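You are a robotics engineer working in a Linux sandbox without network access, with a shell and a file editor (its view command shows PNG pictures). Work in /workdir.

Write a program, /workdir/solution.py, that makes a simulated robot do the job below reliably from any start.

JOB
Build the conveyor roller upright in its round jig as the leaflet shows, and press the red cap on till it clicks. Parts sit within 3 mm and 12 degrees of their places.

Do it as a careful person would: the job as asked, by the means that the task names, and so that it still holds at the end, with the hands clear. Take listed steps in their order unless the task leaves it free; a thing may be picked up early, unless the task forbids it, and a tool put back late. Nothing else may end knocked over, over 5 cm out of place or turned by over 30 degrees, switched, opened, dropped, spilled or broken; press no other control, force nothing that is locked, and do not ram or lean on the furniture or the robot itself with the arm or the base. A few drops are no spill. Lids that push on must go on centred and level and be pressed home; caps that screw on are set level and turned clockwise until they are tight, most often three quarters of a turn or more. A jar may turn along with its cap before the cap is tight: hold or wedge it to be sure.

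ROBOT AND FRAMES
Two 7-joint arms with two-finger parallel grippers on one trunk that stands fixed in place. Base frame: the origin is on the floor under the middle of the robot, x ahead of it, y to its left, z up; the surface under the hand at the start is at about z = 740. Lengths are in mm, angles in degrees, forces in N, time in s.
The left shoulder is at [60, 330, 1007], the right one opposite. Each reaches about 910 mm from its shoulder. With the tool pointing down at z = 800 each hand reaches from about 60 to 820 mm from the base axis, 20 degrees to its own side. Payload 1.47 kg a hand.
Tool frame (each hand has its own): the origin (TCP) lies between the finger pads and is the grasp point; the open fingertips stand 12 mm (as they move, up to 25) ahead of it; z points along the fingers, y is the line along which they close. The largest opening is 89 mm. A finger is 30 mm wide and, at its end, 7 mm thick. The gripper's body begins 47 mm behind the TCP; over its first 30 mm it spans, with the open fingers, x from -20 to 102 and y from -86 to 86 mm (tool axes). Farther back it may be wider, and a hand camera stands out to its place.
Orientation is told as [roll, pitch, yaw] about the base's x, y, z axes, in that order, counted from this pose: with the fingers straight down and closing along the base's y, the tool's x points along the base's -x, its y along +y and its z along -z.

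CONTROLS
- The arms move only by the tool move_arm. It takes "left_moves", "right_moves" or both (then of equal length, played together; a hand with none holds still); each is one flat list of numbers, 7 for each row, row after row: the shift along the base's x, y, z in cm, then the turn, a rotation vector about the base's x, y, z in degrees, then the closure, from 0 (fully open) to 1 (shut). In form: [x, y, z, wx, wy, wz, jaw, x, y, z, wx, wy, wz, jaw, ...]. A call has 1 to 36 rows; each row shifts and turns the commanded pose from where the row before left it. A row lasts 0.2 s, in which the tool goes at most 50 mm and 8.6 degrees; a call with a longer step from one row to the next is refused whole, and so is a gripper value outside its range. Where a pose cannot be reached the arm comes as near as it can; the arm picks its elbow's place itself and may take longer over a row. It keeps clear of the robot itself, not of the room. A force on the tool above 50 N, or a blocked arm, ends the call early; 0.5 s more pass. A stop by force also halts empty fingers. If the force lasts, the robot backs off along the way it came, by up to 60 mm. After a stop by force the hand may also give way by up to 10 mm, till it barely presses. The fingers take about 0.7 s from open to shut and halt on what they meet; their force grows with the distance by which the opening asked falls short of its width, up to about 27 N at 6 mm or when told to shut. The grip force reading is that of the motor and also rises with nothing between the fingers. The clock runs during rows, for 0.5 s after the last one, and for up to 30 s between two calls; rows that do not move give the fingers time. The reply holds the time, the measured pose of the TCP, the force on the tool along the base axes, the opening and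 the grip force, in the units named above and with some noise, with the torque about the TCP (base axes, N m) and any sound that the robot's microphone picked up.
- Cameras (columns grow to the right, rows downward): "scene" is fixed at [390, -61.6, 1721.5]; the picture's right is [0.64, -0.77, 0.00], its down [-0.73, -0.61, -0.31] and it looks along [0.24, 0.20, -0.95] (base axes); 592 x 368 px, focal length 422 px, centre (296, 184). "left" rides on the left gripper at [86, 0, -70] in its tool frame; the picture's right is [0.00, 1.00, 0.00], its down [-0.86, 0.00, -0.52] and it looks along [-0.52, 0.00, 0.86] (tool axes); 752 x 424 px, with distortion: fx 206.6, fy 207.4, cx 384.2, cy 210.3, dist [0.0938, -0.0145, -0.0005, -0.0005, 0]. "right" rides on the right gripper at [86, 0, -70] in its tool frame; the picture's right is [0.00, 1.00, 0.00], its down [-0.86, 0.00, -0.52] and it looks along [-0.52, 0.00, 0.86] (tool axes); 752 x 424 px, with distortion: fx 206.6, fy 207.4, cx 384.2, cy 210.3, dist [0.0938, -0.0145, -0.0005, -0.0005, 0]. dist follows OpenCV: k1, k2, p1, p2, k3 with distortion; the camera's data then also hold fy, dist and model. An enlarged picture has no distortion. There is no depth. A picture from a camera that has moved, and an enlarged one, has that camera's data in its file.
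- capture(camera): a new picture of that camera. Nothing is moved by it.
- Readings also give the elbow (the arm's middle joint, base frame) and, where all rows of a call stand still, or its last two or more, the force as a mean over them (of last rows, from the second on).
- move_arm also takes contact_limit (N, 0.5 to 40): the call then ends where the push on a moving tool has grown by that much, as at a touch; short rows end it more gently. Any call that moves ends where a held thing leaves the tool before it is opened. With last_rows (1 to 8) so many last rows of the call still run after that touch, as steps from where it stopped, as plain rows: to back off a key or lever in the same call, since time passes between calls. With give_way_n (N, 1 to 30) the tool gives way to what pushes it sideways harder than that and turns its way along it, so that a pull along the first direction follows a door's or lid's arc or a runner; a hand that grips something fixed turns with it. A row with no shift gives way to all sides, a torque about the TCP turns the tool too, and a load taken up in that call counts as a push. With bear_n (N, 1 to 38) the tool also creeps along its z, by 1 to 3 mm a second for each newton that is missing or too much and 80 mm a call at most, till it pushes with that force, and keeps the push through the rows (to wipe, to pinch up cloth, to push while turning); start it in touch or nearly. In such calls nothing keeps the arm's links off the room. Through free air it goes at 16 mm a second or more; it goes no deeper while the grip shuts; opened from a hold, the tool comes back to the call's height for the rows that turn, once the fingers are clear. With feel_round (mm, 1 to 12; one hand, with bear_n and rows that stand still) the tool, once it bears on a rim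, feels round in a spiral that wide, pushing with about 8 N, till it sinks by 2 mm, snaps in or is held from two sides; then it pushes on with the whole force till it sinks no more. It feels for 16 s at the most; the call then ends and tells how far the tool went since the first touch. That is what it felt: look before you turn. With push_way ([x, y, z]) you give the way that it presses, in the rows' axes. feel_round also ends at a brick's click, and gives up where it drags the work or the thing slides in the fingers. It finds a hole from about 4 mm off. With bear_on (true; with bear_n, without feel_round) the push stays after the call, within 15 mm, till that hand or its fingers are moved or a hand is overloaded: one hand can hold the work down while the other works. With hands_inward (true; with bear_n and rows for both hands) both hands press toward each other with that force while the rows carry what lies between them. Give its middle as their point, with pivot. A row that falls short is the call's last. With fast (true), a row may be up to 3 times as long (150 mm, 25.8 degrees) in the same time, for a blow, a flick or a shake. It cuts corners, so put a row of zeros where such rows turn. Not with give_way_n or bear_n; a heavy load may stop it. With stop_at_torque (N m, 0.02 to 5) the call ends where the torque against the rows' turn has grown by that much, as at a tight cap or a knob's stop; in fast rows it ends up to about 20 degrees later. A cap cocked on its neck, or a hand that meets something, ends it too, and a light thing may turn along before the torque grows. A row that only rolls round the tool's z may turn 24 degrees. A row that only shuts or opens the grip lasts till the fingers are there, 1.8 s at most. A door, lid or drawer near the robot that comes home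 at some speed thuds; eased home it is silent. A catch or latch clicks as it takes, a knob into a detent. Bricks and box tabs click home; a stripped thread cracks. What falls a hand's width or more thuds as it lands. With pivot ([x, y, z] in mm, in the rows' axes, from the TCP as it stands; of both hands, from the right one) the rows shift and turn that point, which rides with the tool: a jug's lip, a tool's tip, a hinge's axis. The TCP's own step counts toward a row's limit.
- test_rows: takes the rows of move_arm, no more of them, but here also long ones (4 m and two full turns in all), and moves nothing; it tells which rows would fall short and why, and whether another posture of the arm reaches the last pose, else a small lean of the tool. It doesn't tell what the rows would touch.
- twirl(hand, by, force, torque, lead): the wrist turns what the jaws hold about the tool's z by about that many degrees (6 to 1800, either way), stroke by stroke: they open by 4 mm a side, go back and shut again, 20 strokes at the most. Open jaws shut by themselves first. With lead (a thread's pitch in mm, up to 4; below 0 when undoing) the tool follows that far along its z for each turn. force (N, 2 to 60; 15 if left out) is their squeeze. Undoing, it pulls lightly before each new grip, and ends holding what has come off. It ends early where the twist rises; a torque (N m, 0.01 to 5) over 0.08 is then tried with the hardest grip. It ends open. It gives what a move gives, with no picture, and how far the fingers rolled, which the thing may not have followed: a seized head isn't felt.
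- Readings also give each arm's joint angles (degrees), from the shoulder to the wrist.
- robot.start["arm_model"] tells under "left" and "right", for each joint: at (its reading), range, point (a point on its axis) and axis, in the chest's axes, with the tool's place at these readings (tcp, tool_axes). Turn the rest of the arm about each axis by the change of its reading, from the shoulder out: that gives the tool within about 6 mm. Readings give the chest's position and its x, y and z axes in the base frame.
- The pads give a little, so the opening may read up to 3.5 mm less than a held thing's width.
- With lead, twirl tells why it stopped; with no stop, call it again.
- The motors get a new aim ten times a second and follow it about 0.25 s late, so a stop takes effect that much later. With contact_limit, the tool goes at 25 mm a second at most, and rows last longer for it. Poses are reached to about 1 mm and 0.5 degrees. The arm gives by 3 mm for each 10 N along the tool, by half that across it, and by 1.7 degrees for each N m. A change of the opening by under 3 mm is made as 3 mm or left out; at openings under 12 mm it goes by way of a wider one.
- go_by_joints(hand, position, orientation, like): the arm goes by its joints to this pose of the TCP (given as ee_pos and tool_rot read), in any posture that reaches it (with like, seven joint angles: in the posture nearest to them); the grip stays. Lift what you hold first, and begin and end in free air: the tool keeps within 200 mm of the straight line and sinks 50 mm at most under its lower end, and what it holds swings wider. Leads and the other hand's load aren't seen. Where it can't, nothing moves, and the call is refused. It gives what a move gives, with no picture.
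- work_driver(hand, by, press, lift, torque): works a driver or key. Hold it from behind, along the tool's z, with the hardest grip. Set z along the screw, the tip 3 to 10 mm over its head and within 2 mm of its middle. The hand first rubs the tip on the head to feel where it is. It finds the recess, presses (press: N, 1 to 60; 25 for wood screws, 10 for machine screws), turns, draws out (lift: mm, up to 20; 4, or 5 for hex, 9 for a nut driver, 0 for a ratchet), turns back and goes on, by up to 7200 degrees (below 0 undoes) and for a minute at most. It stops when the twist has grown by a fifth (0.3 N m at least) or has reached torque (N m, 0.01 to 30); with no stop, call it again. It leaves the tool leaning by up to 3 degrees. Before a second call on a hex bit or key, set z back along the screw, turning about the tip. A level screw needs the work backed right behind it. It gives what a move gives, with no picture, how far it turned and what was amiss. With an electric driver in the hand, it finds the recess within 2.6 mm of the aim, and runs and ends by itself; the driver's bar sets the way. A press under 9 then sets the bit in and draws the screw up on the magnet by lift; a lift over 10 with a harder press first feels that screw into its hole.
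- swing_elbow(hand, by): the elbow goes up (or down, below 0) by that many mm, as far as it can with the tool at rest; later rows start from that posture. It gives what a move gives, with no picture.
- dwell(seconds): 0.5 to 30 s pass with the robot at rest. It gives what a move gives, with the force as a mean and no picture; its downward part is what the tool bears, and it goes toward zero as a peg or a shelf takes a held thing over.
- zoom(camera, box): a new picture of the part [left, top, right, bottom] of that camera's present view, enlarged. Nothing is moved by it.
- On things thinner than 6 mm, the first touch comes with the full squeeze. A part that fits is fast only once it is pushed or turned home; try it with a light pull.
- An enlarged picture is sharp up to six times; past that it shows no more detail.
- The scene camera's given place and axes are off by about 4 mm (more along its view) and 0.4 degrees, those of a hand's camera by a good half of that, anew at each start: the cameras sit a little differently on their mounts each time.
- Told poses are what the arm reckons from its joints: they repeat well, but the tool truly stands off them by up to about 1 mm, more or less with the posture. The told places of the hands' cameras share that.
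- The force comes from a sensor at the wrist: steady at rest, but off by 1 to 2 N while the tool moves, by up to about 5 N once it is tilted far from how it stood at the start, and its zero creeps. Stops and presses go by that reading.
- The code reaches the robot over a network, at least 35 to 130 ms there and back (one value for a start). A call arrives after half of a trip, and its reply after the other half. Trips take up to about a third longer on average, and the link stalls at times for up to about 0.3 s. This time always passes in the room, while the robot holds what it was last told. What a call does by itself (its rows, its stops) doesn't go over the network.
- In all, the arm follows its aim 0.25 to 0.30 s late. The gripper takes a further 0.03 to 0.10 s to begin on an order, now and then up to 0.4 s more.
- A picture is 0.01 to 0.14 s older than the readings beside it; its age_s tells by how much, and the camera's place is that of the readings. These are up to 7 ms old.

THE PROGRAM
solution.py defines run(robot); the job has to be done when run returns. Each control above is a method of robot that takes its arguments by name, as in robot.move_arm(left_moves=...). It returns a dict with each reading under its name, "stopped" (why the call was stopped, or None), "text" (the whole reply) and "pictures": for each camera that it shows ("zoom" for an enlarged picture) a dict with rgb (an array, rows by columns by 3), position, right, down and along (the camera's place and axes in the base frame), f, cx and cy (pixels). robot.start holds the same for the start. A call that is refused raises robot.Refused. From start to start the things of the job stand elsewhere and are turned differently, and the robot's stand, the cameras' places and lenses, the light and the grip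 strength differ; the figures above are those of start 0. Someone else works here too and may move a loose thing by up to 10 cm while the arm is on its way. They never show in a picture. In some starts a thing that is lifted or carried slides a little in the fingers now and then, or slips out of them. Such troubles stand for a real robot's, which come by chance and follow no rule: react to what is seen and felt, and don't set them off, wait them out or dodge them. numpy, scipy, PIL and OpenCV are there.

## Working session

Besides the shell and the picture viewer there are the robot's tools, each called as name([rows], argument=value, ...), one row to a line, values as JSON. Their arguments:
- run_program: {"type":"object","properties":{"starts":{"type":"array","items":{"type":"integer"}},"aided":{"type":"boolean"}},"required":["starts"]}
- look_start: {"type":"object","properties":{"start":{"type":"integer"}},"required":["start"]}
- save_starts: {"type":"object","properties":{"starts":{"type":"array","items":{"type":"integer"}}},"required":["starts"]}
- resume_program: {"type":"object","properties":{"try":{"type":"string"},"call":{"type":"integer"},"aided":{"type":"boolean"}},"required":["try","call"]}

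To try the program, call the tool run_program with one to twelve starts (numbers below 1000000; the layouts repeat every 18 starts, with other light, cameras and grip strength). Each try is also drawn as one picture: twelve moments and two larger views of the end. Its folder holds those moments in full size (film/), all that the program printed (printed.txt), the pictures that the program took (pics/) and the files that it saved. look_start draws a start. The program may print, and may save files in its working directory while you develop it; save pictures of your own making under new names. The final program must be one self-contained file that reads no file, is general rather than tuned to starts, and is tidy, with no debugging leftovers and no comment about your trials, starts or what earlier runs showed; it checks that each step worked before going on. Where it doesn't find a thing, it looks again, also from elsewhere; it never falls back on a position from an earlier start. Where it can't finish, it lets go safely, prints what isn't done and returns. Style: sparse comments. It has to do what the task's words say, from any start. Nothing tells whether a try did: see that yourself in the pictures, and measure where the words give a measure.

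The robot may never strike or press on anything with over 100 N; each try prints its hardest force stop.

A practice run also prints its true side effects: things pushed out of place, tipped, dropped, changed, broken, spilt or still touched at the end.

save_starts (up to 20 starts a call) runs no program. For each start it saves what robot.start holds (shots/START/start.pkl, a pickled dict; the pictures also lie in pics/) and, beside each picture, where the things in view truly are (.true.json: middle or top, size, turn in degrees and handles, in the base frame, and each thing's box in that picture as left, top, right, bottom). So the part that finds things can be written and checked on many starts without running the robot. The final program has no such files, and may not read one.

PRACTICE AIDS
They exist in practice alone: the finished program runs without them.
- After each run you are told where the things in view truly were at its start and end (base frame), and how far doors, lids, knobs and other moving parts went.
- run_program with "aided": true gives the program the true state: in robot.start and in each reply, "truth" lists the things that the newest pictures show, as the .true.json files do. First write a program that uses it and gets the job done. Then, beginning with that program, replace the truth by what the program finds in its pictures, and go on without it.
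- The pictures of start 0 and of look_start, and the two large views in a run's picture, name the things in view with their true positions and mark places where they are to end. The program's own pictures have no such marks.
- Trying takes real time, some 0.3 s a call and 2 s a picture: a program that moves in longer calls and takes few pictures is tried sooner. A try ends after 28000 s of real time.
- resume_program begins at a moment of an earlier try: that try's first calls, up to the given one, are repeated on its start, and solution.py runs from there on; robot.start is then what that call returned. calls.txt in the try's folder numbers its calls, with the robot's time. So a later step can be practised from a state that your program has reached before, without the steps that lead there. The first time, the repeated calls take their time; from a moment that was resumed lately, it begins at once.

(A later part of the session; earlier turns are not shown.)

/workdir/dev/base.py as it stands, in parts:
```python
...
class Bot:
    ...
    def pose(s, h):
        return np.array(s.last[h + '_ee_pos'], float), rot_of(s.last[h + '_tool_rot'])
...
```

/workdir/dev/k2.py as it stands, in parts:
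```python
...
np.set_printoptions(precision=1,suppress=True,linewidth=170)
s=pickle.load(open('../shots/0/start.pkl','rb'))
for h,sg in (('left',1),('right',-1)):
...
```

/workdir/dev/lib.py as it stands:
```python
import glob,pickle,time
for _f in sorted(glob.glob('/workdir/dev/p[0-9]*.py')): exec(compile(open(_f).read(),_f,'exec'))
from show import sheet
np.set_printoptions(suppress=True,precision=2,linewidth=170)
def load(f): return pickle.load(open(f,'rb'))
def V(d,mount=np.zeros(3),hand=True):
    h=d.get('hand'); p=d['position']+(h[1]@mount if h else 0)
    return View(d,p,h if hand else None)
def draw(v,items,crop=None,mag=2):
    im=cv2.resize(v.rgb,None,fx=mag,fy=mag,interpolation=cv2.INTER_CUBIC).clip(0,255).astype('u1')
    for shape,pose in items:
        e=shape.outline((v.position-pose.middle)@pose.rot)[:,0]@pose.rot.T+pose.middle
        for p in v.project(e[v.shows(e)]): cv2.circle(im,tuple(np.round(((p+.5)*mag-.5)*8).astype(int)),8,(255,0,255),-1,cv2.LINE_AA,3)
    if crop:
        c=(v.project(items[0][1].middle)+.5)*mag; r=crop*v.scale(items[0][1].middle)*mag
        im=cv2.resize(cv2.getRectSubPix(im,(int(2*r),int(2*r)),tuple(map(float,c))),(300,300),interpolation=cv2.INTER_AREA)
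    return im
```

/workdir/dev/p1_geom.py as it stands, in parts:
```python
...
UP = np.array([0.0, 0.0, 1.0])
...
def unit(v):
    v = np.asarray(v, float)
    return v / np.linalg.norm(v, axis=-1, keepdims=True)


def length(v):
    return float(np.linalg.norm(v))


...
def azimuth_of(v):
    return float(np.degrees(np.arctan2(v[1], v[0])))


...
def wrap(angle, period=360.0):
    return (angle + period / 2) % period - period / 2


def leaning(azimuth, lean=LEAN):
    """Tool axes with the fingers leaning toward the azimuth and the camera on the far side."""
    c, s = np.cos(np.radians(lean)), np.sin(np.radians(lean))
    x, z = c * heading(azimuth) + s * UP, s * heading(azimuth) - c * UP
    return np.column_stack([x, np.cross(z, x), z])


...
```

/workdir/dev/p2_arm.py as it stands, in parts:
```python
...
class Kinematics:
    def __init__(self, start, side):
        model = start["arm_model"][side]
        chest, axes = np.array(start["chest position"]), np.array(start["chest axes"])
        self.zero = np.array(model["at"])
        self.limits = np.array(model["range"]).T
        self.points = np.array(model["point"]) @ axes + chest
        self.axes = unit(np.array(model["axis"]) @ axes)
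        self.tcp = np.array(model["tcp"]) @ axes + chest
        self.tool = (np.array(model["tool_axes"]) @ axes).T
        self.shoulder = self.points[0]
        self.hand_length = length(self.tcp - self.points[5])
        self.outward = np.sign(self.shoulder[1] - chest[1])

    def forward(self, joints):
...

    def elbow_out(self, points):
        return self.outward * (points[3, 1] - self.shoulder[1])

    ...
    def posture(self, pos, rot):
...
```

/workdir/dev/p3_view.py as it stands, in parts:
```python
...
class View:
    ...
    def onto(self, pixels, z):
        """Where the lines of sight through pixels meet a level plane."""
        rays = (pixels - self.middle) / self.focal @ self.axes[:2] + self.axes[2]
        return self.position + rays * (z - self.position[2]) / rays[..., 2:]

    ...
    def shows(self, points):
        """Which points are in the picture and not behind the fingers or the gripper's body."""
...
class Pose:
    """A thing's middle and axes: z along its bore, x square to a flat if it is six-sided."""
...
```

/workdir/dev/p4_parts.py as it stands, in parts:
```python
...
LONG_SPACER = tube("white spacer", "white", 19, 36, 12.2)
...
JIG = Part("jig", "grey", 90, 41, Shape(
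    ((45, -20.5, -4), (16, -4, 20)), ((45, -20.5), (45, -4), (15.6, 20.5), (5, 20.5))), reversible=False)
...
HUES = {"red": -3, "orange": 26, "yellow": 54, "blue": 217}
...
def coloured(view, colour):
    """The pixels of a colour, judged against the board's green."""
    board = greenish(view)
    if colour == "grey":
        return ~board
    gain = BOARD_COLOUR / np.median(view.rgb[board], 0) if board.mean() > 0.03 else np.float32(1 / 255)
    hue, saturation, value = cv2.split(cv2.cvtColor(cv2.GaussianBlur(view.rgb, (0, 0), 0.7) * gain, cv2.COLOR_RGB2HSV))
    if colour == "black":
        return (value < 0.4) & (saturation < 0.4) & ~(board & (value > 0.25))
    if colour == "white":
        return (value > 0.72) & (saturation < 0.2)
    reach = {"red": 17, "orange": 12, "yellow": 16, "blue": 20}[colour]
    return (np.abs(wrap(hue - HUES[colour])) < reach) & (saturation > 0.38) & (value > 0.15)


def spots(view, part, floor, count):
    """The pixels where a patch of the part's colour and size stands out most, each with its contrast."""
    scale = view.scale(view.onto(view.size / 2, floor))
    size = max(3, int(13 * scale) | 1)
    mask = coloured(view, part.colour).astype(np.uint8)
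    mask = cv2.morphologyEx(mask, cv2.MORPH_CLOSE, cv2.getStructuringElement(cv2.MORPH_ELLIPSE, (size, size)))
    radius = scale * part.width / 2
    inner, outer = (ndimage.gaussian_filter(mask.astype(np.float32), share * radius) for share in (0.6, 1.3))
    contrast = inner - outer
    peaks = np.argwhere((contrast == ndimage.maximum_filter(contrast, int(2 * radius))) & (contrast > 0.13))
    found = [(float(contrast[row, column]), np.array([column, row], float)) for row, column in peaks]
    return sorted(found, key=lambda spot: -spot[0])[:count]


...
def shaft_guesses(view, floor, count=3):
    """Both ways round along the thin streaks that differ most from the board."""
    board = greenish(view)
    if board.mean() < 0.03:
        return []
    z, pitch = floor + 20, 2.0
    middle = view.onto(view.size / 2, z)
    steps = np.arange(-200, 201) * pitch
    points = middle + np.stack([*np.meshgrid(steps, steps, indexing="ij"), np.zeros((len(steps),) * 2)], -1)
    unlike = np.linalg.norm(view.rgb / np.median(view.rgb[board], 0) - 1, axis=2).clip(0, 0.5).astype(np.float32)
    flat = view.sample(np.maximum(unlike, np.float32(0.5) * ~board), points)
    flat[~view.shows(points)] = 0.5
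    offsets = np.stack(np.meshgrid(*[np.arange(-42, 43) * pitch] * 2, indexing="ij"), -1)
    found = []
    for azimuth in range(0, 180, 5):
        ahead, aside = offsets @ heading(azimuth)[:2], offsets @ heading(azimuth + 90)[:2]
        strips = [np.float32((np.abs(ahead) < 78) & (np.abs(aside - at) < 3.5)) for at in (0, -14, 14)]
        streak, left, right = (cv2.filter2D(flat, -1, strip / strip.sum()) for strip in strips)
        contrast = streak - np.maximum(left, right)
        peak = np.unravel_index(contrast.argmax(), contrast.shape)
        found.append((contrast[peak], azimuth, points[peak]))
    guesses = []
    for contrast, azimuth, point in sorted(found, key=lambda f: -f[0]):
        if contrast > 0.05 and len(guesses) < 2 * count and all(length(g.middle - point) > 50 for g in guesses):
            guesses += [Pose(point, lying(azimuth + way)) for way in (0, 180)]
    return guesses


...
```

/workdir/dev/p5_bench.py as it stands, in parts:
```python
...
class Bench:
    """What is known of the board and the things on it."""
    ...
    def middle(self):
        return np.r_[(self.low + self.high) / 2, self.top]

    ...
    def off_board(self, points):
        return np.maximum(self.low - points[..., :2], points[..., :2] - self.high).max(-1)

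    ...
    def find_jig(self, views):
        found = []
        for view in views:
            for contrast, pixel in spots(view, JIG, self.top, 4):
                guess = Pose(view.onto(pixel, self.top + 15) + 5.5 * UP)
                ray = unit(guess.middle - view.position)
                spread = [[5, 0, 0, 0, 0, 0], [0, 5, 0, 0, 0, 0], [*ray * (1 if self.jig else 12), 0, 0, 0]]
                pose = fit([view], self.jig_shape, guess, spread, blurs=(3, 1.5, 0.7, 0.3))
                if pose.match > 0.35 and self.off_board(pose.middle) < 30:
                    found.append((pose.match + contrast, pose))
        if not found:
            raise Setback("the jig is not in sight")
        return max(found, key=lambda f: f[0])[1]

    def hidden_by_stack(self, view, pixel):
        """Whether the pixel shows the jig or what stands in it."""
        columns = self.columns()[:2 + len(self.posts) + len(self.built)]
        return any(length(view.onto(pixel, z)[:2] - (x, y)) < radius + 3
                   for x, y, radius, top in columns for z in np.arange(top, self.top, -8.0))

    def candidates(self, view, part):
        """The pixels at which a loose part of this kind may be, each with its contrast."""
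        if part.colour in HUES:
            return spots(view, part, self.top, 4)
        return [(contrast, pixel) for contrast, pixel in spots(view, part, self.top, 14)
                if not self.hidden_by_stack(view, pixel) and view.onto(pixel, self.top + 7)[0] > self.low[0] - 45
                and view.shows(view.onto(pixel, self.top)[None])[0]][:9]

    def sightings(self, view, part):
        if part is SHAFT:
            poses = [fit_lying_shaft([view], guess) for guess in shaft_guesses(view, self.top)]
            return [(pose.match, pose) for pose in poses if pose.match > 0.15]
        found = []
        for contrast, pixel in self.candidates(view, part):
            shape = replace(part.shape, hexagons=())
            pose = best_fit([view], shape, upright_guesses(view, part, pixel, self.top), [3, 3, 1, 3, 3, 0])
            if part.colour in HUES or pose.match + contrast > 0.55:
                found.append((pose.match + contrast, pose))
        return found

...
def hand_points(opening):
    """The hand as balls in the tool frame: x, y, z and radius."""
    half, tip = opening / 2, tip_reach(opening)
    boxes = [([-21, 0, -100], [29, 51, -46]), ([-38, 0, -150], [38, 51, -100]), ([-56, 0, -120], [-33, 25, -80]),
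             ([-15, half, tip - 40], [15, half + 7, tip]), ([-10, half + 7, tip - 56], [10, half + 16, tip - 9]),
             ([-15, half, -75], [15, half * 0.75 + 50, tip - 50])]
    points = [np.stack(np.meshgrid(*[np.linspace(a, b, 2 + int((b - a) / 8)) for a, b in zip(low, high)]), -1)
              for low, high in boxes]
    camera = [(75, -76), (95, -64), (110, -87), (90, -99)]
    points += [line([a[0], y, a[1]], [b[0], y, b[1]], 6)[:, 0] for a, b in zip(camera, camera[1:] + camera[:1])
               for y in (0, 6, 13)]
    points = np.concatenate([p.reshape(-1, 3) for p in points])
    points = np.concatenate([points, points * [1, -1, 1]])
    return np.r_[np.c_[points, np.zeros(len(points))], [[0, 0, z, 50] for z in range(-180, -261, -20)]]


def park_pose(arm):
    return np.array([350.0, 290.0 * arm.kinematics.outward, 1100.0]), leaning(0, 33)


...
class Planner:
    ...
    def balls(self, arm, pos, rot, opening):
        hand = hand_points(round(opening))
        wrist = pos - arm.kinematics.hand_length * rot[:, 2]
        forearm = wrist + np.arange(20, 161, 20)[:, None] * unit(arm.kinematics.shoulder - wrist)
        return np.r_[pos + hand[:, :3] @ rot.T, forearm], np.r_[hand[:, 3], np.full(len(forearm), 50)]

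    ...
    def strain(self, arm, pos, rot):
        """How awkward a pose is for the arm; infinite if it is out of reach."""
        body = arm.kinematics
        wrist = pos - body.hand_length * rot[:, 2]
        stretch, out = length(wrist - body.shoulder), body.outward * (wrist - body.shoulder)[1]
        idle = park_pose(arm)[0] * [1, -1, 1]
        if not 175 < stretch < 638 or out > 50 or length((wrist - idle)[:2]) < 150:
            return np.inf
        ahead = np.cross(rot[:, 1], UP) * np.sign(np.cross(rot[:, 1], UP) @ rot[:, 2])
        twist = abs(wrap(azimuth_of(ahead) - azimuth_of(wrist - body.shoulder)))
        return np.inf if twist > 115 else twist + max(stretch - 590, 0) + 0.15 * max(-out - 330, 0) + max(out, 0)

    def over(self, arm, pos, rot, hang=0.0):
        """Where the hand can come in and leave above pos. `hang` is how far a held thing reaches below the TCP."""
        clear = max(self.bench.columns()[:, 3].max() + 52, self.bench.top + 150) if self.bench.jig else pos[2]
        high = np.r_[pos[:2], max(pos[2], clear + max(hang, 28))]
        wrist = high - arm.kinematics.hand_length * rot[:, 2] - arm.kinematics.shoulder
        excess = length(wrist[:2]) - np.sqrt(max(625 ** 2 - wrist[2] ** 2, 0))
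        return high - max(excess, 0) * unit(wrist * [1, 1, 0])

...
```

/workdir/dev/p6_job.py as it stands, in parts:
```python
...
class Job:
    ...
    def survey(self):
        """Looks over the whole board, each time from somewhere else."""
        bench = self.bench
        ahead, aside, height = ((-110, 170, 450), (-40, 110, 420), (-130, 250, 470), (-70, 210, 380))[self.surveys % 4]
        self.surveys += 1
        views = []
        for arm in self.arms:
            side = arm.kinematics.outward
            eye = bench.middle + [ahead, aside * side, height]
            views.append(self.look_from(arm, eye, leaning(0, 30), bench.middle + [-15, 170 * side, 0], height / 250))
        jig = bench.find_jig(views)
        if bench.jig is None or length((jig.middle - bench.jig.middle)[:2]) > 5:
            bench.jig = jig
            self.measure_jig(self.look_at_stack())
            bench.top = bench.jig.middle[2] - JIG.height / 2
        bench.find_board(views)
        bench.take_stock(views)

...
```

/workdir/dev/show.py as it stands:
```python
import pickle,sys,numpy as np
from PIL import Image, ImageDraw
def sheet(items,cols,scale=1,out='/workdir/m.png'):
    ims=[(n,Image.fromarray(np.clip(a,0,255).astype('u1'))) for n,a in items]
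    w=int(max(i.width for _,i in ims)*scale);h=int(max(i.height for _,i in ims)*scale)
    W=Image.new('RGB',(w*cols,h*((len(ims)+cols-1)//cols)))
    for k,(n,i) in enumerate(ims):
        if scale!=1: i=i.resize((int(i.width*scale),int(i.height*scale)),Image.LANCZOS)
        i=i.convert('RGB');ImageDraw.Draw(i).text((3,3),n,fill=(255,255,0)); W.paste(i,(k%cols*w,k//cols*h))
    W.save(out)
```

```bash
        pose = min(poses, key=lambda p: length(p.middle - self.bench.boss))
        for _ in range(4):
            self.pick(part, pose)
            way = self.way_on()
            if way:
                return way
            pose = self.put_aside()
        raise Setback(f"the {part.name} cannot be held the right way")

    def way_on(self):
        arm, part, held = self.load
        if part is not SHAFT and abs(np.degrees(np.arctan2(held.axis[0], -held.axis[2])) - LEAN) > 9:
            return None
        return self.planner.confirmed(self.planner.ways_on(arm, part, held))

    def clear_the_way(self):
        """Moves the parts that the stack would later bar the way to."""
        for part, pose in list(self.bench.loose):
            grips = self.planner.grips(self.arms, part, pose, [SHAFT, *STACK])
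            if part is not SHAFT and min((grip.cost for grip in grips), default=np.inf) > 120:
                self.pick(part, pose)
                self.put_aside()

    # ---- building

    def stand_shaft(self, way):
        bench = self.bench
        arm, _, held = self.load
        ahead = unit(way.rot[:, 2] * [1, 1, 0])
        inward = np.cross(UP, ahead) * np.sign(np.cross(UP, ahead) @ (arm.kinematics.shoulder - way.pos) + 1e-6)
        beside = way.pos + (BOTTOM_PIN + 25) * UP - 55 * ahead + 45 * inward
        self.come_over(arm, beside, way.rot)
        arm.go(beside, rest=2)
        self.measure_jig(arm.look(bench.boss, 4), 0)
        for offset in ((0, 0), (2.2, 0), (-2.2, 0), (4.4, 0), (-4.4, 0), (0, 2.2), (0, -2.2)):
            self.look_in_hand()
            held = self.load[2]
            rot = turn_between(way.rot @ held.axis, UP) @ way.rot
            aim = bench.boss + offset[0] * ahead + offset[1] * inward
            arm.settle(aim + 6 * UP - rot @ held.at(-SHAFT.height / 2), rot)
            self.feel_down(arm, -6 - BOTTOM_PIN - 4, 1.2)
            if held.carried(arm.pos, arm.rot).at(-SHAFT.height / 2)[2] < bench.boss[2] - 12:
                self.let_go(way.opening + 10)
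                arm.go(arm.aim - 45 * ahead, step=15)
                return
            arm.go(arm.aim + 8 * UP, rest=2)
        raise Setback("the shaft does not go into the jig")

    def line_up(self, part, rot, twist=0.0):
        """Brings the part's bore right over the shaft's tip. Returns the tool axes."""
        arm, _, held = self.load
        tip = self.bench.tip
        rot = turn_between(rot @ held.axis, UP) @ rot
        if part.six_sided:
            rot = turn(UP * (wrap(azimuth_of(tip.rot[:, 0]) - azimuth_of(rot @ held.rot[:, 0]), 60) + twist)) @ rot
        arm.settle(tip.middle + 6 * UP - rot @ held.at(-part.height / 2), rot, 0.4)
        return rot

    def foot_height(self):
        arm, part, held = self.load
        return held.carried(arm.pos, arm.rot).at(-part.height / 2)[2]

    def thread(self, part, way):
        bench = self.bench
        arm = way.arm
        ahead = unit(way.rot[:, 2] * [1, 1, 0])
        lowest = bench.seat + (way.pos + way.rot @ self.load[2].middle)[2] - part.height / 2 - bench.seat
        behind = way.pos + (bench.tip.middle[2] + 8 - lowest) * UP - (part.width / 2 + 16) * ahead
        self.come_over(arm, behind, way.rot)
        arm.go(behind, step=20, rest=2)
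        self.look_in_hand()
        self.measure_tip(arm.look(bench.tip.at(-15), 6))
        rot = way.rot
        for _ in range(4):
            rot = self.line_up(part, rot)
            if part.shape.bore:
                self.measure_tip(self.look_in_hand(), 0.8, 3 if not part.six_sided else None)
                rot = self.line_up(part, rot)
            if self.slide_down(part, lowest):
                self.let_go(way.opening)
                arm.go(arm.aim + 1.5 * UP - (part.width / 2 + 32) * ahead, step=15)
                return
            arm.go(arm.aim + (bench.tip.middle[2] + 8 - self.foot_height()) * UP, step=5, rest=2)
            self.look_in_hand()
        raise Setback(f"the {part.name} does not go down the shaft")

    def slide_down(self, part, lowest):
        arm, bench = self.load[0], self.bench
        tip = bench.tip.middle[2]
        end = lowest - (1.5 if lowest < bench.seat + 1 else 0)
        for twist in (15, -30, 45, None) if part.six_sided else (None,):
            for z, step in ((tip - TOP_PIN - 5, 1.2), (lowest + 4, 4), (end, 1)):
                z = max(z, end)
                if z < self.foot_height() - 0.3:
                    foot = self.foot_height()
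                    goal = arm.aim + bench.on_shaft(z) - bench.on_shaft(foot)
                    if not arm.move(goal, step=step, contact_limit=5):
                        break
            foot = self.foot_height()
            if foot < lowest + 3 or (part is CAP and foot < tip - 2):
                return True
            if twist is None or foot > tip - 15:
                return False
            axis = bench.on_shaft(arm.aim[2])
            spin = turn(UP * twist)
            arm.go(arm.aim + 4 * UP)
            for _ in range(3):
                third = turn(UP * twist / 3)
                arm.go(axis + third @ (arm.aim - axis), third @ arm.aim_rot)
        return False

    def press_cap(self, cap):
        bench = self.bench
        options = [Reach(arm, cap.at(CAP.height / 2) - rot @ finger_corner(0), rot, 0, 0)
                   for arm in self.arms for rot in map(leaning, range(-90, 91, 10))]
        way = self.planner.confirmed([replace(o, cost=self.planner.strain(o.arm, o.pos, o.rot) + 40 * o.arm.parked)
                                      for o in options])
        arm = way.arm
        self.come_over(arm, way.pos, way.rot)
        arm.go(opening=0, rest=1)
        arm.settle(way.pos + 6 * UP)
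        self.feel_down(arm, -12, 1, 3)
        arm.go(rest=3)
        for _ in range(14):
            arm.shift(-1 * UP, rest=3)
            if "click" in arm.text or arm.force[2] > 42 or arm.stopped:
                break
        arm.shift(25 * UP, step=5)

    def add(self, part):
        bench = self.bench
        for attempt in range(8):
            try:
                pose = None
                if attempt:
                    self.recover()
                    pose = self.inspect(part)
                if pose is None:
                    way = self.fetch(part)
                    self.stand_shaft(way) if part is SHAFT else self.thread(part, way)
                    pose = self.inspect(part)
                if pose is None:
                    raise Setback(f"the {part.name} is not in its place")
                if part is CAP:
                    self.press_cap(pose)
                    pose = self.inspect(part)
                if part is not SHAFT and pose.at(-part.height / 2)[2] > bench.seat + 2.5:
                    raise GiveUp(f"the {part.name} is stuck on the shaft")
                bench.built.append(part)
                return
            except Setback as trouble:
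                print(f"Trying again: {trouble}.")
        raise GiveUp(f"the {part.name} could not be put in its place")

    def recover(self):
        if self.load:
            arm, part, _ = self.load
            if abs(arm.width - part.width + 1) < 4:
                self.put_aside()
            self.load = None
        for arm in self.arms:
            if not arm.parked:
                arm.move(opening=max(arm.opening, arm.width + 14))
                self.rise(arm)
        self.survey()

    def build(self):
        self.get_ready()
        self.clear_the_way()
        for part in (SHAFT, *STACK):
            self.add(part)

    def withdraw(self):
        for arm in self.arms:
            self.park(arm)


def run(robot):
    job = Job(robot)
    try:
        job.build()
    except (Setback, GiveUp) as trouble:
        print(f"Not finished: {trouble}.")
    job.withdraw()
E
cat > tail.py <<'E'


# ================= development logging
import pickle, time, traceback
_log = open('log.txt', 'w', buffering=1); _views = []; _depth = [0]; _t0 = time.time(); _state = {'t': 0, 'truth': {}}
def _f(x):
    if isinstance(x, Pose): return f"Pose({np.round(x.middle,1).tolist()} tilt {tilt_of(x.axis):.1f}@{azimuth_of(x.axis):.0f} spin {azimuth_of(x.rot[:,0])%60:.1f} m {x.match:.2f})"
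    if isinstance(x, Part): return x.name
    if isinstance(x, Arm): return x.side
    if isinstance(x, View): return f"view{x.n}"
    if isinstance(x, Reach): return f"Reach({x.arm.side} {np.round(x.pos).tolist()} az {azimuth_of(np.cross(x.rot[:,1],UP))+180:.0f} lean {tilt_of(-x.rot[:,2]):.0f} cost {x.cost:.0f})"
    if isinstance(x, np.ndarray): return 'R' if x.ndim > 1 else str(np.round(x, 1).tolist())
    if isinstance(x, (list, tuple)): return '[' + ', '.join(map(_f, x)) + ']'
    if isinstance(x, float): return f"{x:.1f}"
    return str(x)
def _p(*a): print(f"{_state['t']:6.1f} {time.time()-_t0:4.0f} " + ' ' * _depth[0], *a, file=_log)
def _wrap(cls, name, after=None, enter=True):
    fn = getattr(cls, name)
    def w(self, *a, **k):
        if enter: _p(name, *map(_f, a))
        _depth[0] += 1
        try: r = fn(self, *a, **k)
        except Exception as e:
            _depth[0] -= 1; _p(name, '!!', repr(e)[:150]); raise
        _depth[0] -= 1
        if after or r is not None: _p(name, '->', _f(r) if r is not None else '', after(self) if after else '')
        return r
    setattr(cls, name, w)
def _held(j):
    a, p, h = j.load
    return f"held {np.round(h.middle,1).tolist()} lean {np.degrees(np.arctan2(h.axis[0],-h.axis[2])):.1f} roll {np.degrees(h.axis[1]):.1f} m {h.match:.2f} w {a.width}"
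for _n in ('pick', 'put_aside', 'stand_shaft', 'thread', 'press_cap', 'add', 'recover', 'survey'):
    if hasattr(Job, _n): _wrap(Job, _n)
for _n in ('inspect', 'locate', 'refine', 'way_on'): _wrap(Job, _n, enter=False)
_wrap(Job, 'slide_down', lambda j: f"foot {j.foot_height():.1f} seat {j.bench.seat:.1f}", False)
_wrap(Job, 'look_in_hand', _held, False)
_wrap(Job, 'measure_jig', lambda j: _f(j.bench.jig) + f' v{len(_views)-1}', False)
_wrap(Job, 'measure_tip', lambda j: _f(j.bench.tip) + f' v{len(_views)-1}', False)
_wrap(Job, 'calibrate', lambda j: _f([a.mount for a in j.arms]), False)
_wrap(Planner, 'plan', enter=False); _wrap(Planner, 'way_down', enter=False)
_wrap(Bench, 'take_stock', lambda b: f"board {_f(b.low)} {_f(b.high)} {b.top:.1f}" + ''.join(f"\n\t\t{p.name} {_f(q)}" for p, q in b.loose), False)
_look = Arm.look
def _look2(self, *a):
    v = _look(self, *a); v.n = len(_views)
    _views.append(dict(rgb=v.rgb.astype('u1'), position=v.position, right=v.axes[0], down=v.axes[1], along=v.axes[2], f=v.focal,
                       cx=v.middle[0] + .5, cy=v.middle[1] + .5, hand=v.hand, t=_state['t'], truth=_state.get('last')))
    return v
Arm.look = _look2
class _Spy:
    def __init__(self, robot): self._r = robot; self._n = 0
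    def __getattr__(self, name):
        fn = getattr(self._r, name)
        if name in ('start', 'Refused'): return fn
        def call(**k):
            r = fn(**k); self._n += 1; _state['t'] = r.get('t', _state['t']); _state['last'] = r.get('truth')
            side = k.get('hand') or ('left' if 'left_moves' in k else 'right')
            odd = [l for l in r['text'].split('\n') if any(w in l for w in ('sound', 'lean', 'short', 'heard'))]
            if name != 'zoom' and (r['stopped'] or odd or _state.get('verbose')):
                _p(f'   #{self._n}', side, r[side + '_ee_pos'], 'F', r.get(side + '_mean force', r[side + '_force']), 'w', r[side + '_grip_width'], str(r['stopped'])[:110], *[o[:150] for o in odd])
            return r
        return call
_press = Job.press_cap
def _press2(self, *a):
    _state['verbose'] = True
    try: return _press(self, *a)
    finally: _state['verbose'] = False
Job.press_cap = _press2
_run = run
def run(robot):
    try: _run(_Spy(robot))
    except Exception: _p(traceback.format_exc()); print(traceback.format_exc()[-600:])
    pickle.dump(_views, open('views.pkl', 'wb'))
E
cat > mk.sh <<'E'
cd /workdir/dev; cat p[0-9]*.py > final.py; cat final.py ${1:-tail.py} > ../solution.py; python3 -m pyflakes final.py 2>/dev/null; python3 -c "exec(open('../solution.py').read().replace(\"open('log.txt'\",\"open('/dev/null'\"))"
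E
sh mk.sh; wc -l final.py
```

```text
1441 final.py
```

run_program(starts=[0], aided=true)

```text
start 0: the program ran to its end; ended at 282 s after 139 calls; force stops 0; side effects: none; picture: runs/013_start0/film.png
truly, at the start (base frame, mm): round roller jig middle [709.0, 32.0, 766.0], turned -38.0 degrees; six-sided roller shaft middle [600.0, -11.0, 767.0], turned -100.0 degrees; black conveyor wheel middle [588.0, 185.0, 753.0], turned 178.0 degrees; long white spacer middle [561.0, 131.0, 764.0], turned -30.0 degrees; black conveyor wheel middle [668.0, 326.0, 753.0], turned -9.0 degrees; short blue spacer middle [560.0, -2.0, 757.0], turned -66.0 degrees; black conveyor wheel middle [724.0, 240.0, 753.0], turned -76.0 degrees; orange drive gear middle [698.0, -197.0, 754.0], turned -39.0 degrees; yellow bearing bush middle [643.0, -101.0, 753.0], turned 134.0 degrees; red retaining cap middle [541.0, -271.0, 753.0], turned -119.0 degrees; roller kit board middle [675.0, -10.0, 754.0], turned -90.0 degrees; blue resist-coated plate middle [222.0, 610.0, 1052.0], turned -90.0 degrees
truly, at the end (base frame, mm): round roller jig middle [709.0, 32.0, 766.0], turned -38.0 degrees; six-sided roller shaft middle [600.0, -11.0, 767.0], turned -100.0 degrees; black conveyor wheel middle [588.0, 185.0, 753.0], turned 178.0 degrees; long white spacer middle [561.0, 131.0, 764.0], turned -30.0 degrees; black conveyor wheel middle [668.0, 326.0, 753.0], turned -9.0 degrees; short blue spacer middle [560.0, -2.0, 757.0], turned -66.0 degrees; black conveyor wheel middle [724.0, 240.0, 753.0], turned -76.0 degrees; orange drive gear middle [698.0, -197.0, 754.0], turned -39.0 degrees; yellow bearing bush middle [643.0, -101.0, 753.0],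 turned 134.0 degrees; red retaining cap middle [541.0, -271.0, 753.0], turned -119.0 degrees; plate cassette middle [140.0, 610.0, 979.0], turned -90.0 degrees
Trying again: no hand can get at the shaft.
Trying again: no hand can get at the shaft.
Trying again: no hand can get at the shaft.
Trying again: no hand can get at the shaft.
Trying again: no hand can get at the shaft.
Trying again: no hand can get at the shaft.
Trying again: no hand can get at the shaft.
Trying again: no hand can get at the shaft.
Not finished: the shaft could not be put in its place.
```

```bash
cd /workdir; head -30 runs/013_start0/log.txt; wc -l dev/p*.py
```

```text
  18.6   14  calibrate ->  [[1.1, -0.2, 0.5], [0.0, 0.0, 0.0]]
  27.9   21  calibrate ->  [[1.1, -0.2, 0.5], [-2.5, 0.9, 1.0]]
  27.9   21  survey
  48.8   38   measure_jig ->  Pose([709.8, 32.0, 767.4] tilt 0.0@0 spin 0.0 m 0.81) v6
  48.8   50   take_stock ->  board [525.1, -360.3] [825.2, 337.1] 746.9
		shaft Pose([600.3, -10.3, 765.1] tilt 89.9@-90 spin 0.7 m 0.39)
		black wheel Pose([589.5, 180.3, 753.9] tilt 4.7@-96 spin 0.0 m 0.43)
		black wheel Pose([721.3, 238.1, 753.8] tilt 4.0@-166 spin 60.0 m 0.40)
		black wheel Pose([666.2, 323.2, 753.8] tilt 5.0@-122 spin 59.9 m 0.39)
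		white spacer Pose([560.6, 129.8, 765.1] tilt 1.7@67 spin 0.0 m 0.59)
		blue spacer Pose([559.8, -2.9, 757.8] tilt 0.8@65 spin 60.0 m 0.50)
		orange gear Pose([700.2, -203.5, 755.4] tilt 3.5@51 spin 60.0 m 0.11)
		yellow bush Pose([644.8, -101.1, 753.6] tilt 10.1@-133 spin 59.5 m 0.80)
		red cap Pose([541.1, -273.4, 753.8] tilt 1.7@-46 spin 0.0 m 0.67)
  48.8   51  add shaft
  48.8   51   pick shaft Pose([600.3, -10.3, 765.1] tilt 89.9@-90 spin 0.7 m 0.39)
  48.8   51    plan !! Setback('no hand can get at the shaft')
  48.8   51   pick !! Setback('no hand can get at the shaft')
  48.8   51   recover
  63.1   59    survey
  76.8   81     take_stock ->  board [525.7, -359.6] [825.0, 336.9] 746.9
		shaft Pose([601.9, -10.4, 765.2] tilt 90.0@-90 spin 0.2 m 0.39)
		black wheel Pose([667.2, 322.6, 754.0] tilt 5.4@-107 spin 59.9 m 0.45)
		black wheel Pose([589.8, 180.9, 753.9] tilt 5.4@-84 spin 0.1 m 0.44)
		black wheel Pose([722.9, 238.0, 754.0] tilt 7.0@-112 spin 59.8 m 0.42)
		white spacer Pose([541.8, 304.3, 764.9] tilt 9.6@-16 spin 0.5 m 0.39)
		blue spacer Pose([559.8, -2.9, 757.6] tilt 0.2@117 spin 60.0 m 0.50)
		orange gear Pose([698.1, -197.7, 754.9] tilt 2.0@7 spin 0.0 m 0.12)
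		yellow bush Pose([643.4, -101.6, 753.8] tilt 1.4@-72 spin 0.0 m 0.80)
		red cap Pose([540.9, -273.4, 753.8] tilt 1.0@-92 spin 60.0 m 0.68)
   88 dev/p1_geom.py
  161 dev/p2_arm.py
  231 dev/p3_view.py
  169 dev/p4_parts.py
  338 dev/p5_bench.py
  454 dev/p6_job.py
 1441 total
```

```bash
cd /workdir/dev; python3 - <<'E'
s=open('p2_arm.py').read()
s=s.replace('''        self.hand_length = length(self.tcp - self.points[5])
''','''        to_wrist = (self.points[5] - self.tcp) @ self.tool
        self.hand_length, self.wrist_offset = -to_wrist[2], length(to_wrist[:2])
''')
s=s.replace('''    def elbow_out(self, points):''','''    def wrist(self, pos, rot):
        """About where the back of the hand and the wrist, which is set off to its side, are for a pose."""
        back = pos - self.hand_length * rot[:, 2]
        return back, back + self.wrist_offset * rot[:, :2] @ unit((self.shoulder - back) @ rot[:, :2])

    def elbow_out(self, points):''')
open('p2_arm.py','w').write(s)
s=open('p5_bench.py').read()
s=s.replace('''        wrist = pos - arm.kinematics.hand_length * rot[:, 2]
        forearm = wrist + np.arange(20, 161, 20)[:, None] * unit(arm.kinematics.shoulder - wrist)
''','''        back, wrist = arm.kinematics.wrist(pos, rot)
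        onward = unit(arm.kinematics.shoulder - wrist) + 0.1 * UP
        forearm = np.r_[np.linspace(back, wrist, 4), wrist + np.arange(20, 161, 20)[:, None] * onward]
''')
s=s.replace("range(-180, -261, -20)","range(-180, -241, -20)")
s=s.replace('''        wrist = pos - body.hand_length * rot[:, 2]
        stretch''','''        back, wrist = body.wrist(pos, rot)
        stretch''')
s=s.replace("length((wrist - idle)[:2]) < 150","length((back - idle)[:2]) < 150")
s=s.replace('''        ahead = np.cross(rot[:, 1], UP) * np.sign(np.cross(rot[:, 1], UP) @ rot[:, 2])
        twist = abs(wrap(azimuth_of(ahead) - azimuth_of(wrist - body.shoulder)))
''','''        twist = abs(wrap(azimuth_of(np.cross(UP, rot[:, 1])) - azimuth_of(back - body.shoulder)))
''')
s=s.replace("if not 175 < stretch < 638","if not 130 < stretch < 638").replace("twist > 115","twist > 135")
s=s.replace("wrist = high - arm.kinematics.hand_length * rot[:, 2] - arm.kinematics.shoulder","wrist = arm.kinematics.wrist(high, rot)[1] - arm.kinematics.shoulder")
open('p5_bench.py','w').write(s)
E
cat > t7.py <<'E'
from lib import *
W=load('../runs/013_start0/views.pkl'); S=load('../shots/0/start.pkl')
k=Kinematics(S,'left'); print(k.hand_length,k.wrist_offset, np.cross(UP,leaning(30)[:,1]))
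for pos,rot in [([600,-12,781],leaning(-90,-22)),([700,32,780],leaning(-25)),([700,32,780],leaning(25)),([700,32,780],leaning(-70)),([470,300,780],leaning(0)),([470,300,1000],leaning(0)),([560,100,850],leaning(-25,68))]:
    pos=np.array(pos,float);j,c=k.posture(pos,rot)
    print(k.wrist(pos,rot)[1],None if j is None else (k.forward(j)[2][5],j.round()))
b=Bench(); b.low,b.high=np.array([525,-360.]),np.array([825,337.]); b.jig=Pose(np.array([709.8,32,767.4]))
it=[]
for i in (0,1,4,5,7,8):
    v=V(W[i]); im=W[i]['rgb'].copy()
    if i>1:
        for c,px in b.candidates(v,LONG_SPACER): cv2.circle(im,tuple(px.astype(int)),12,(255,0,255)); cv2.putText(im,f'{c:.2f}',tuple(px.astype(int)+12),0,.4,(255,0,0))
        print(i,[(round(m,2),p.middle.round()[:2].tolist()) for m,p in b.sightings(v,LONG_SPACER)])
    it.append((str(i),im))
sheet(it,2)
E
python3 t7.py
```

```text
246.76851999874074 75.9603429269798 [ 0.87  0.5  -0.  ]
[ 539.06  -62.39 1026.79] (array([ 544.6 ,  -56.25, 1029.27]), array([ 40.,  59.,  -3.,  57., -15.,  78., -47.]))
[489.46 130.11 892.74] (array([489.48, 130.14, 892.76]), array([ 25.,  48.,   0., 106.,  -0., -21.,  -0.]))
[493.35  16.64 934.02] (array([523.24,  27.8 , 968.15]), array([ 40.,  50., -10.,  86., -63.,  36., 111.]))
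[565.04 193.12 929.98] (array([577.81, 160.04, 967.99]), array([  10.,   49.,   11.,   88.,   67.,   31., -111.]))
[239.45 319.44 894.59] (array([237.79, 303.54, 892.82]), array([ 10.,  27.,  -1., 166.,   7., -60.,   3.]))
[ 238.03  308.28 1113.07] (array([ 238.24,  310.55, 1113.3 ]), array([ -1., -37.,   7., 167.,  -2.,   3.,   8.]))
[325.44 205.64 872.08] (array([326.83, 208.66, 872.03]), array([ 24.,  36.,   0., 144.,  -1., -68.,  -0.]))
4 [(1.09, [561.0, 130.0]), (0.67, [606.0, 28.0]), (0.74, [538.0, 309.0]), (0.68, [538.0, 216.0]), (0.59, [539.0, 288.0]), (0.59, [539.0, 250.0])]
5 [(0.69, [608.0, -51.0]), (0.68, [596.0, 17.0]), (0.83, [541.0, 214.0]), (0.8, [541.0, 249.0]), (0.58, [888.0, -107.0])]
7 [(0.86, [542.0, 305.0]), (0.65, [612.0, 26.0]), (0.65, [546.0, 209.0]), (0.61, [542.0, 247.0])]
8 []
```

View /workdir/m.png

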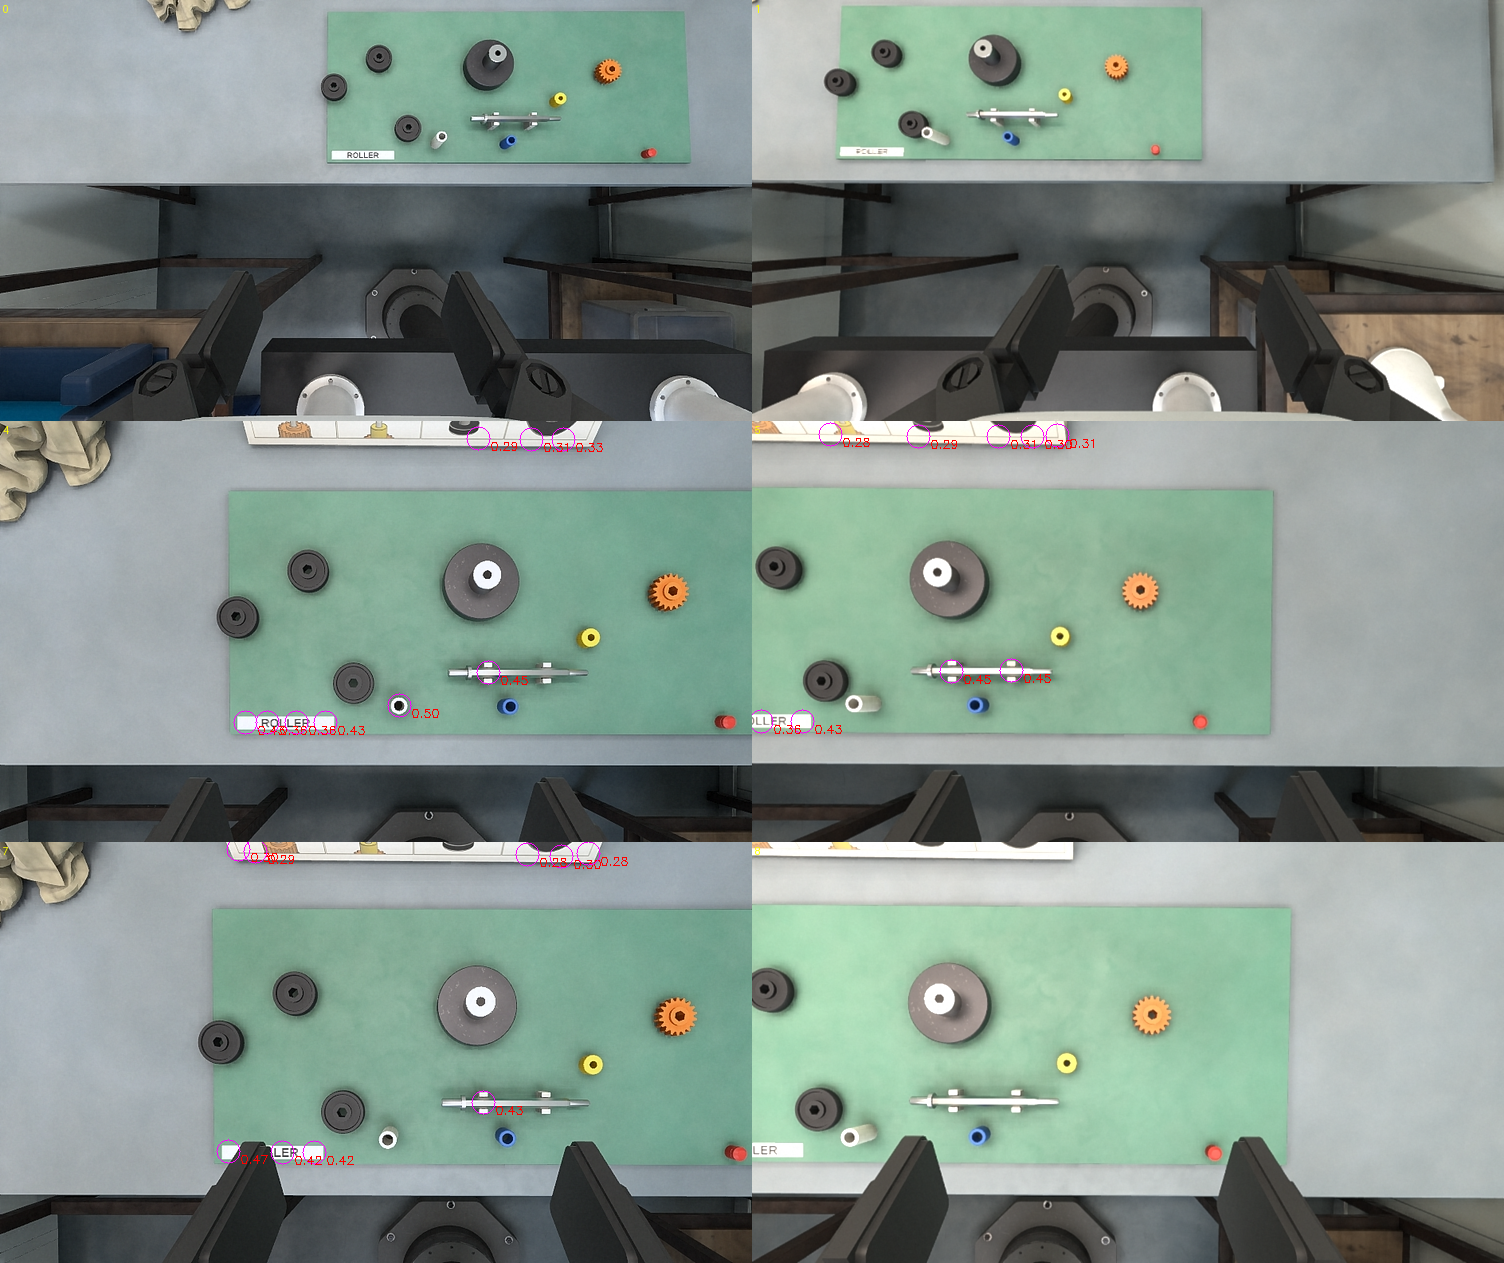

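```bash
cd /workdir/dev; python3 - <<'E'
s=open('p4_parts.py').read()
s=s.replace('''    """The pixels of a colour, judged against the board's green."""''','''    """How much each pixel is of a colour, from 0 to 1, judged against the board's green."""''')
s=s.replace('''        return (value > 0.72) & (saturation < 0.2)
''','''        return np.clip((value * (1 - saturation) - 0.48) / 0.25, 0, 1)
''')
s=s.replace("mask = coloured(view, part.colour).astype(np.uint8)","mask = coloured(view, part.colour).astype(np.float32)").replace("mask.astype(np.float32), share","mask, share")
s=s.replace("def spots(view, part, floor, count):","def spots(view, part, floor):").replace("-spot[0])[:count]","-spot[0])")
open('p4_parts.py','w').write(s)
s=open('p5_bench.py').read()
s=s.replace("spots(view, JIG, self.top, 4)","spots(view, JIG, self.top)[:4]")
a=s.index('        if part.colour in HUES:\n            return spots'); b=s.index('    def sightings')
s=s[:a]+'''        found = []
        for contrast, pixel in spots(view, part, self.top)[:30]:
            place = view.onto(pixel, self.top + 7)
            if part.colour in HUES or (place[0] > self.low[0] - 45 and view.shows(place[None])[0]
                                       and not self.hidden_by_stack(view, pixel)):
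                found.append((contrast * (0.4 if self.off_board(place) > 35 else 1), pixel))
        return sorted(found, key=lambda spot: -spot[0])[:10]

'''+s[b:]
s=s.replace("leaning(0, 33)","leaning(0, 40)")
open('p5_bench.py','w').write(s)
s=open('p6_job.py').read()
s=s.replace("leaning(0, 30), bench.middle","leaning(0, 23), bench.middle")
open('p6_job.py','w').write(s)
E
python3 t7.py | tail -4; sh mk.sh
```

```text
4 [(1.09, [561.0, 130.0]), (0.67, [606.0, 28.0]), (0.63, [538.0, 216.0]), (0.67, [538.0, 309.0])]
5 [(0.68, [608.0, -50.0]), (0.67, [608.0, 17.0]), (1.01, [563.0, 131.0]), (0.79, [541.0, 214.0]), (0.76, [542.0, 249.0])]
7 [(0.83, [542.0, 305.0]), (0.69, [612.0, 24.0]), (0.58, [542.0, 247.0]), (0.6, [546.0, 209.0]), (1.0, [557.0, 132.0])]
8 [(0.59, [612.0, -51.0]), (0.65, [544.0, 215.0]), (0.79, [563.0, 129.0])]
```

run_program(starts=[0], aided=true)

```text
start 0: the program ran to its end; ended at 430 s after 249 calls; force stops 0; side effects: none; picture: runs/014_start0/film.png
truly, at the start (base frame, mm): round roller jig middle [709.0, 32.0, 766.0], turned -38.0 degrees; six-sided roller shaft middle [600.0, -11.0, 767.0], turned -100.0 degrees; black conveyor wheel middle [588.0, 185.0, 753.0], turned 178.0 degrees; long white spacer middle [561.0, 131.0, 764.0], turned -30.0 degrees; black conveyor wheel middle [668.0, 326.0, 753.0], turned -9.0 degrees; short blue spacer middle [560.0, -2.0, 757.0], turned -66.0 degrees; black conveyor wheel middle [724.0, 240.0, 753.0], turned -76.0 degrees; orange drive gear middle [698.0, -197.0, 754.0], turned -39.0 degrees; yellow bearing bush middle [643.0, -101.0, 753.0], turned 134.0 degrees; red retaining cap middle [541.0, -271.0, 753.0], turned -119.0 degrees; roller kit board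 middle [675.0, -10.0, 754.0], turned -90.0 degrees; blue resist-coated plate middle [222.0, 610.0, 1052.0], turned -90.0 degrees
truly, at the end (base frame, mm): round roller jig middle [709.0, 32.0, 766.0], turned -38.0 degrees; six-sided roller shaft middle [709.0, 32.0, 847.0], turned -20.0 degrees; black conveyor wheel middle [709.0, 32.0, 798.0], turned 160.0 degrees; long white spacer middle [561.0, 131.0, 764.0], turned -30.0 degrees; black conveyor wheel middle [668.0, 326.0, 753.0], turned -9.0 degrees; short blue spacer middle [560.0, -2.0, 757.0], turned -66.0 degrees; black conveyor wheel middle [724.0, 240.0, 753.0], turned -76.0 degrees; orange drive gear middle [698.0, -197.0, 754.0], turned -39.0 degrees; yellow bearing bush middle [643.0, -101.0, 753.0], turned 134.0 degrees; red retaining cap middle [541.0, -271.0, 753.0], turned -119.0 degrees; plate cassette middle [140.0, 610.0, 979.0], turned -90.0 degrees
Trying again: no hand can get at the shaft.
Trying again: no hand can get at the shaft.
Trying again: no hand can get at the shaft.
Trying again: no hand can get at the shaft.
Trying again: no hand can get at the shaft.
Trying again: the jig is not where it was.
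Trying again: the jig is not where it was.
Trying again: the jig is not in sight.
Trying again: the jig is not where it was.
Trying again: the jig is not in sight.
Trying again: the jig is not where it was.
Trying again: the jig is not in sight.
Trying again: the jig is not in sight.
Not finished: the black wheel could not be put in its place.
```

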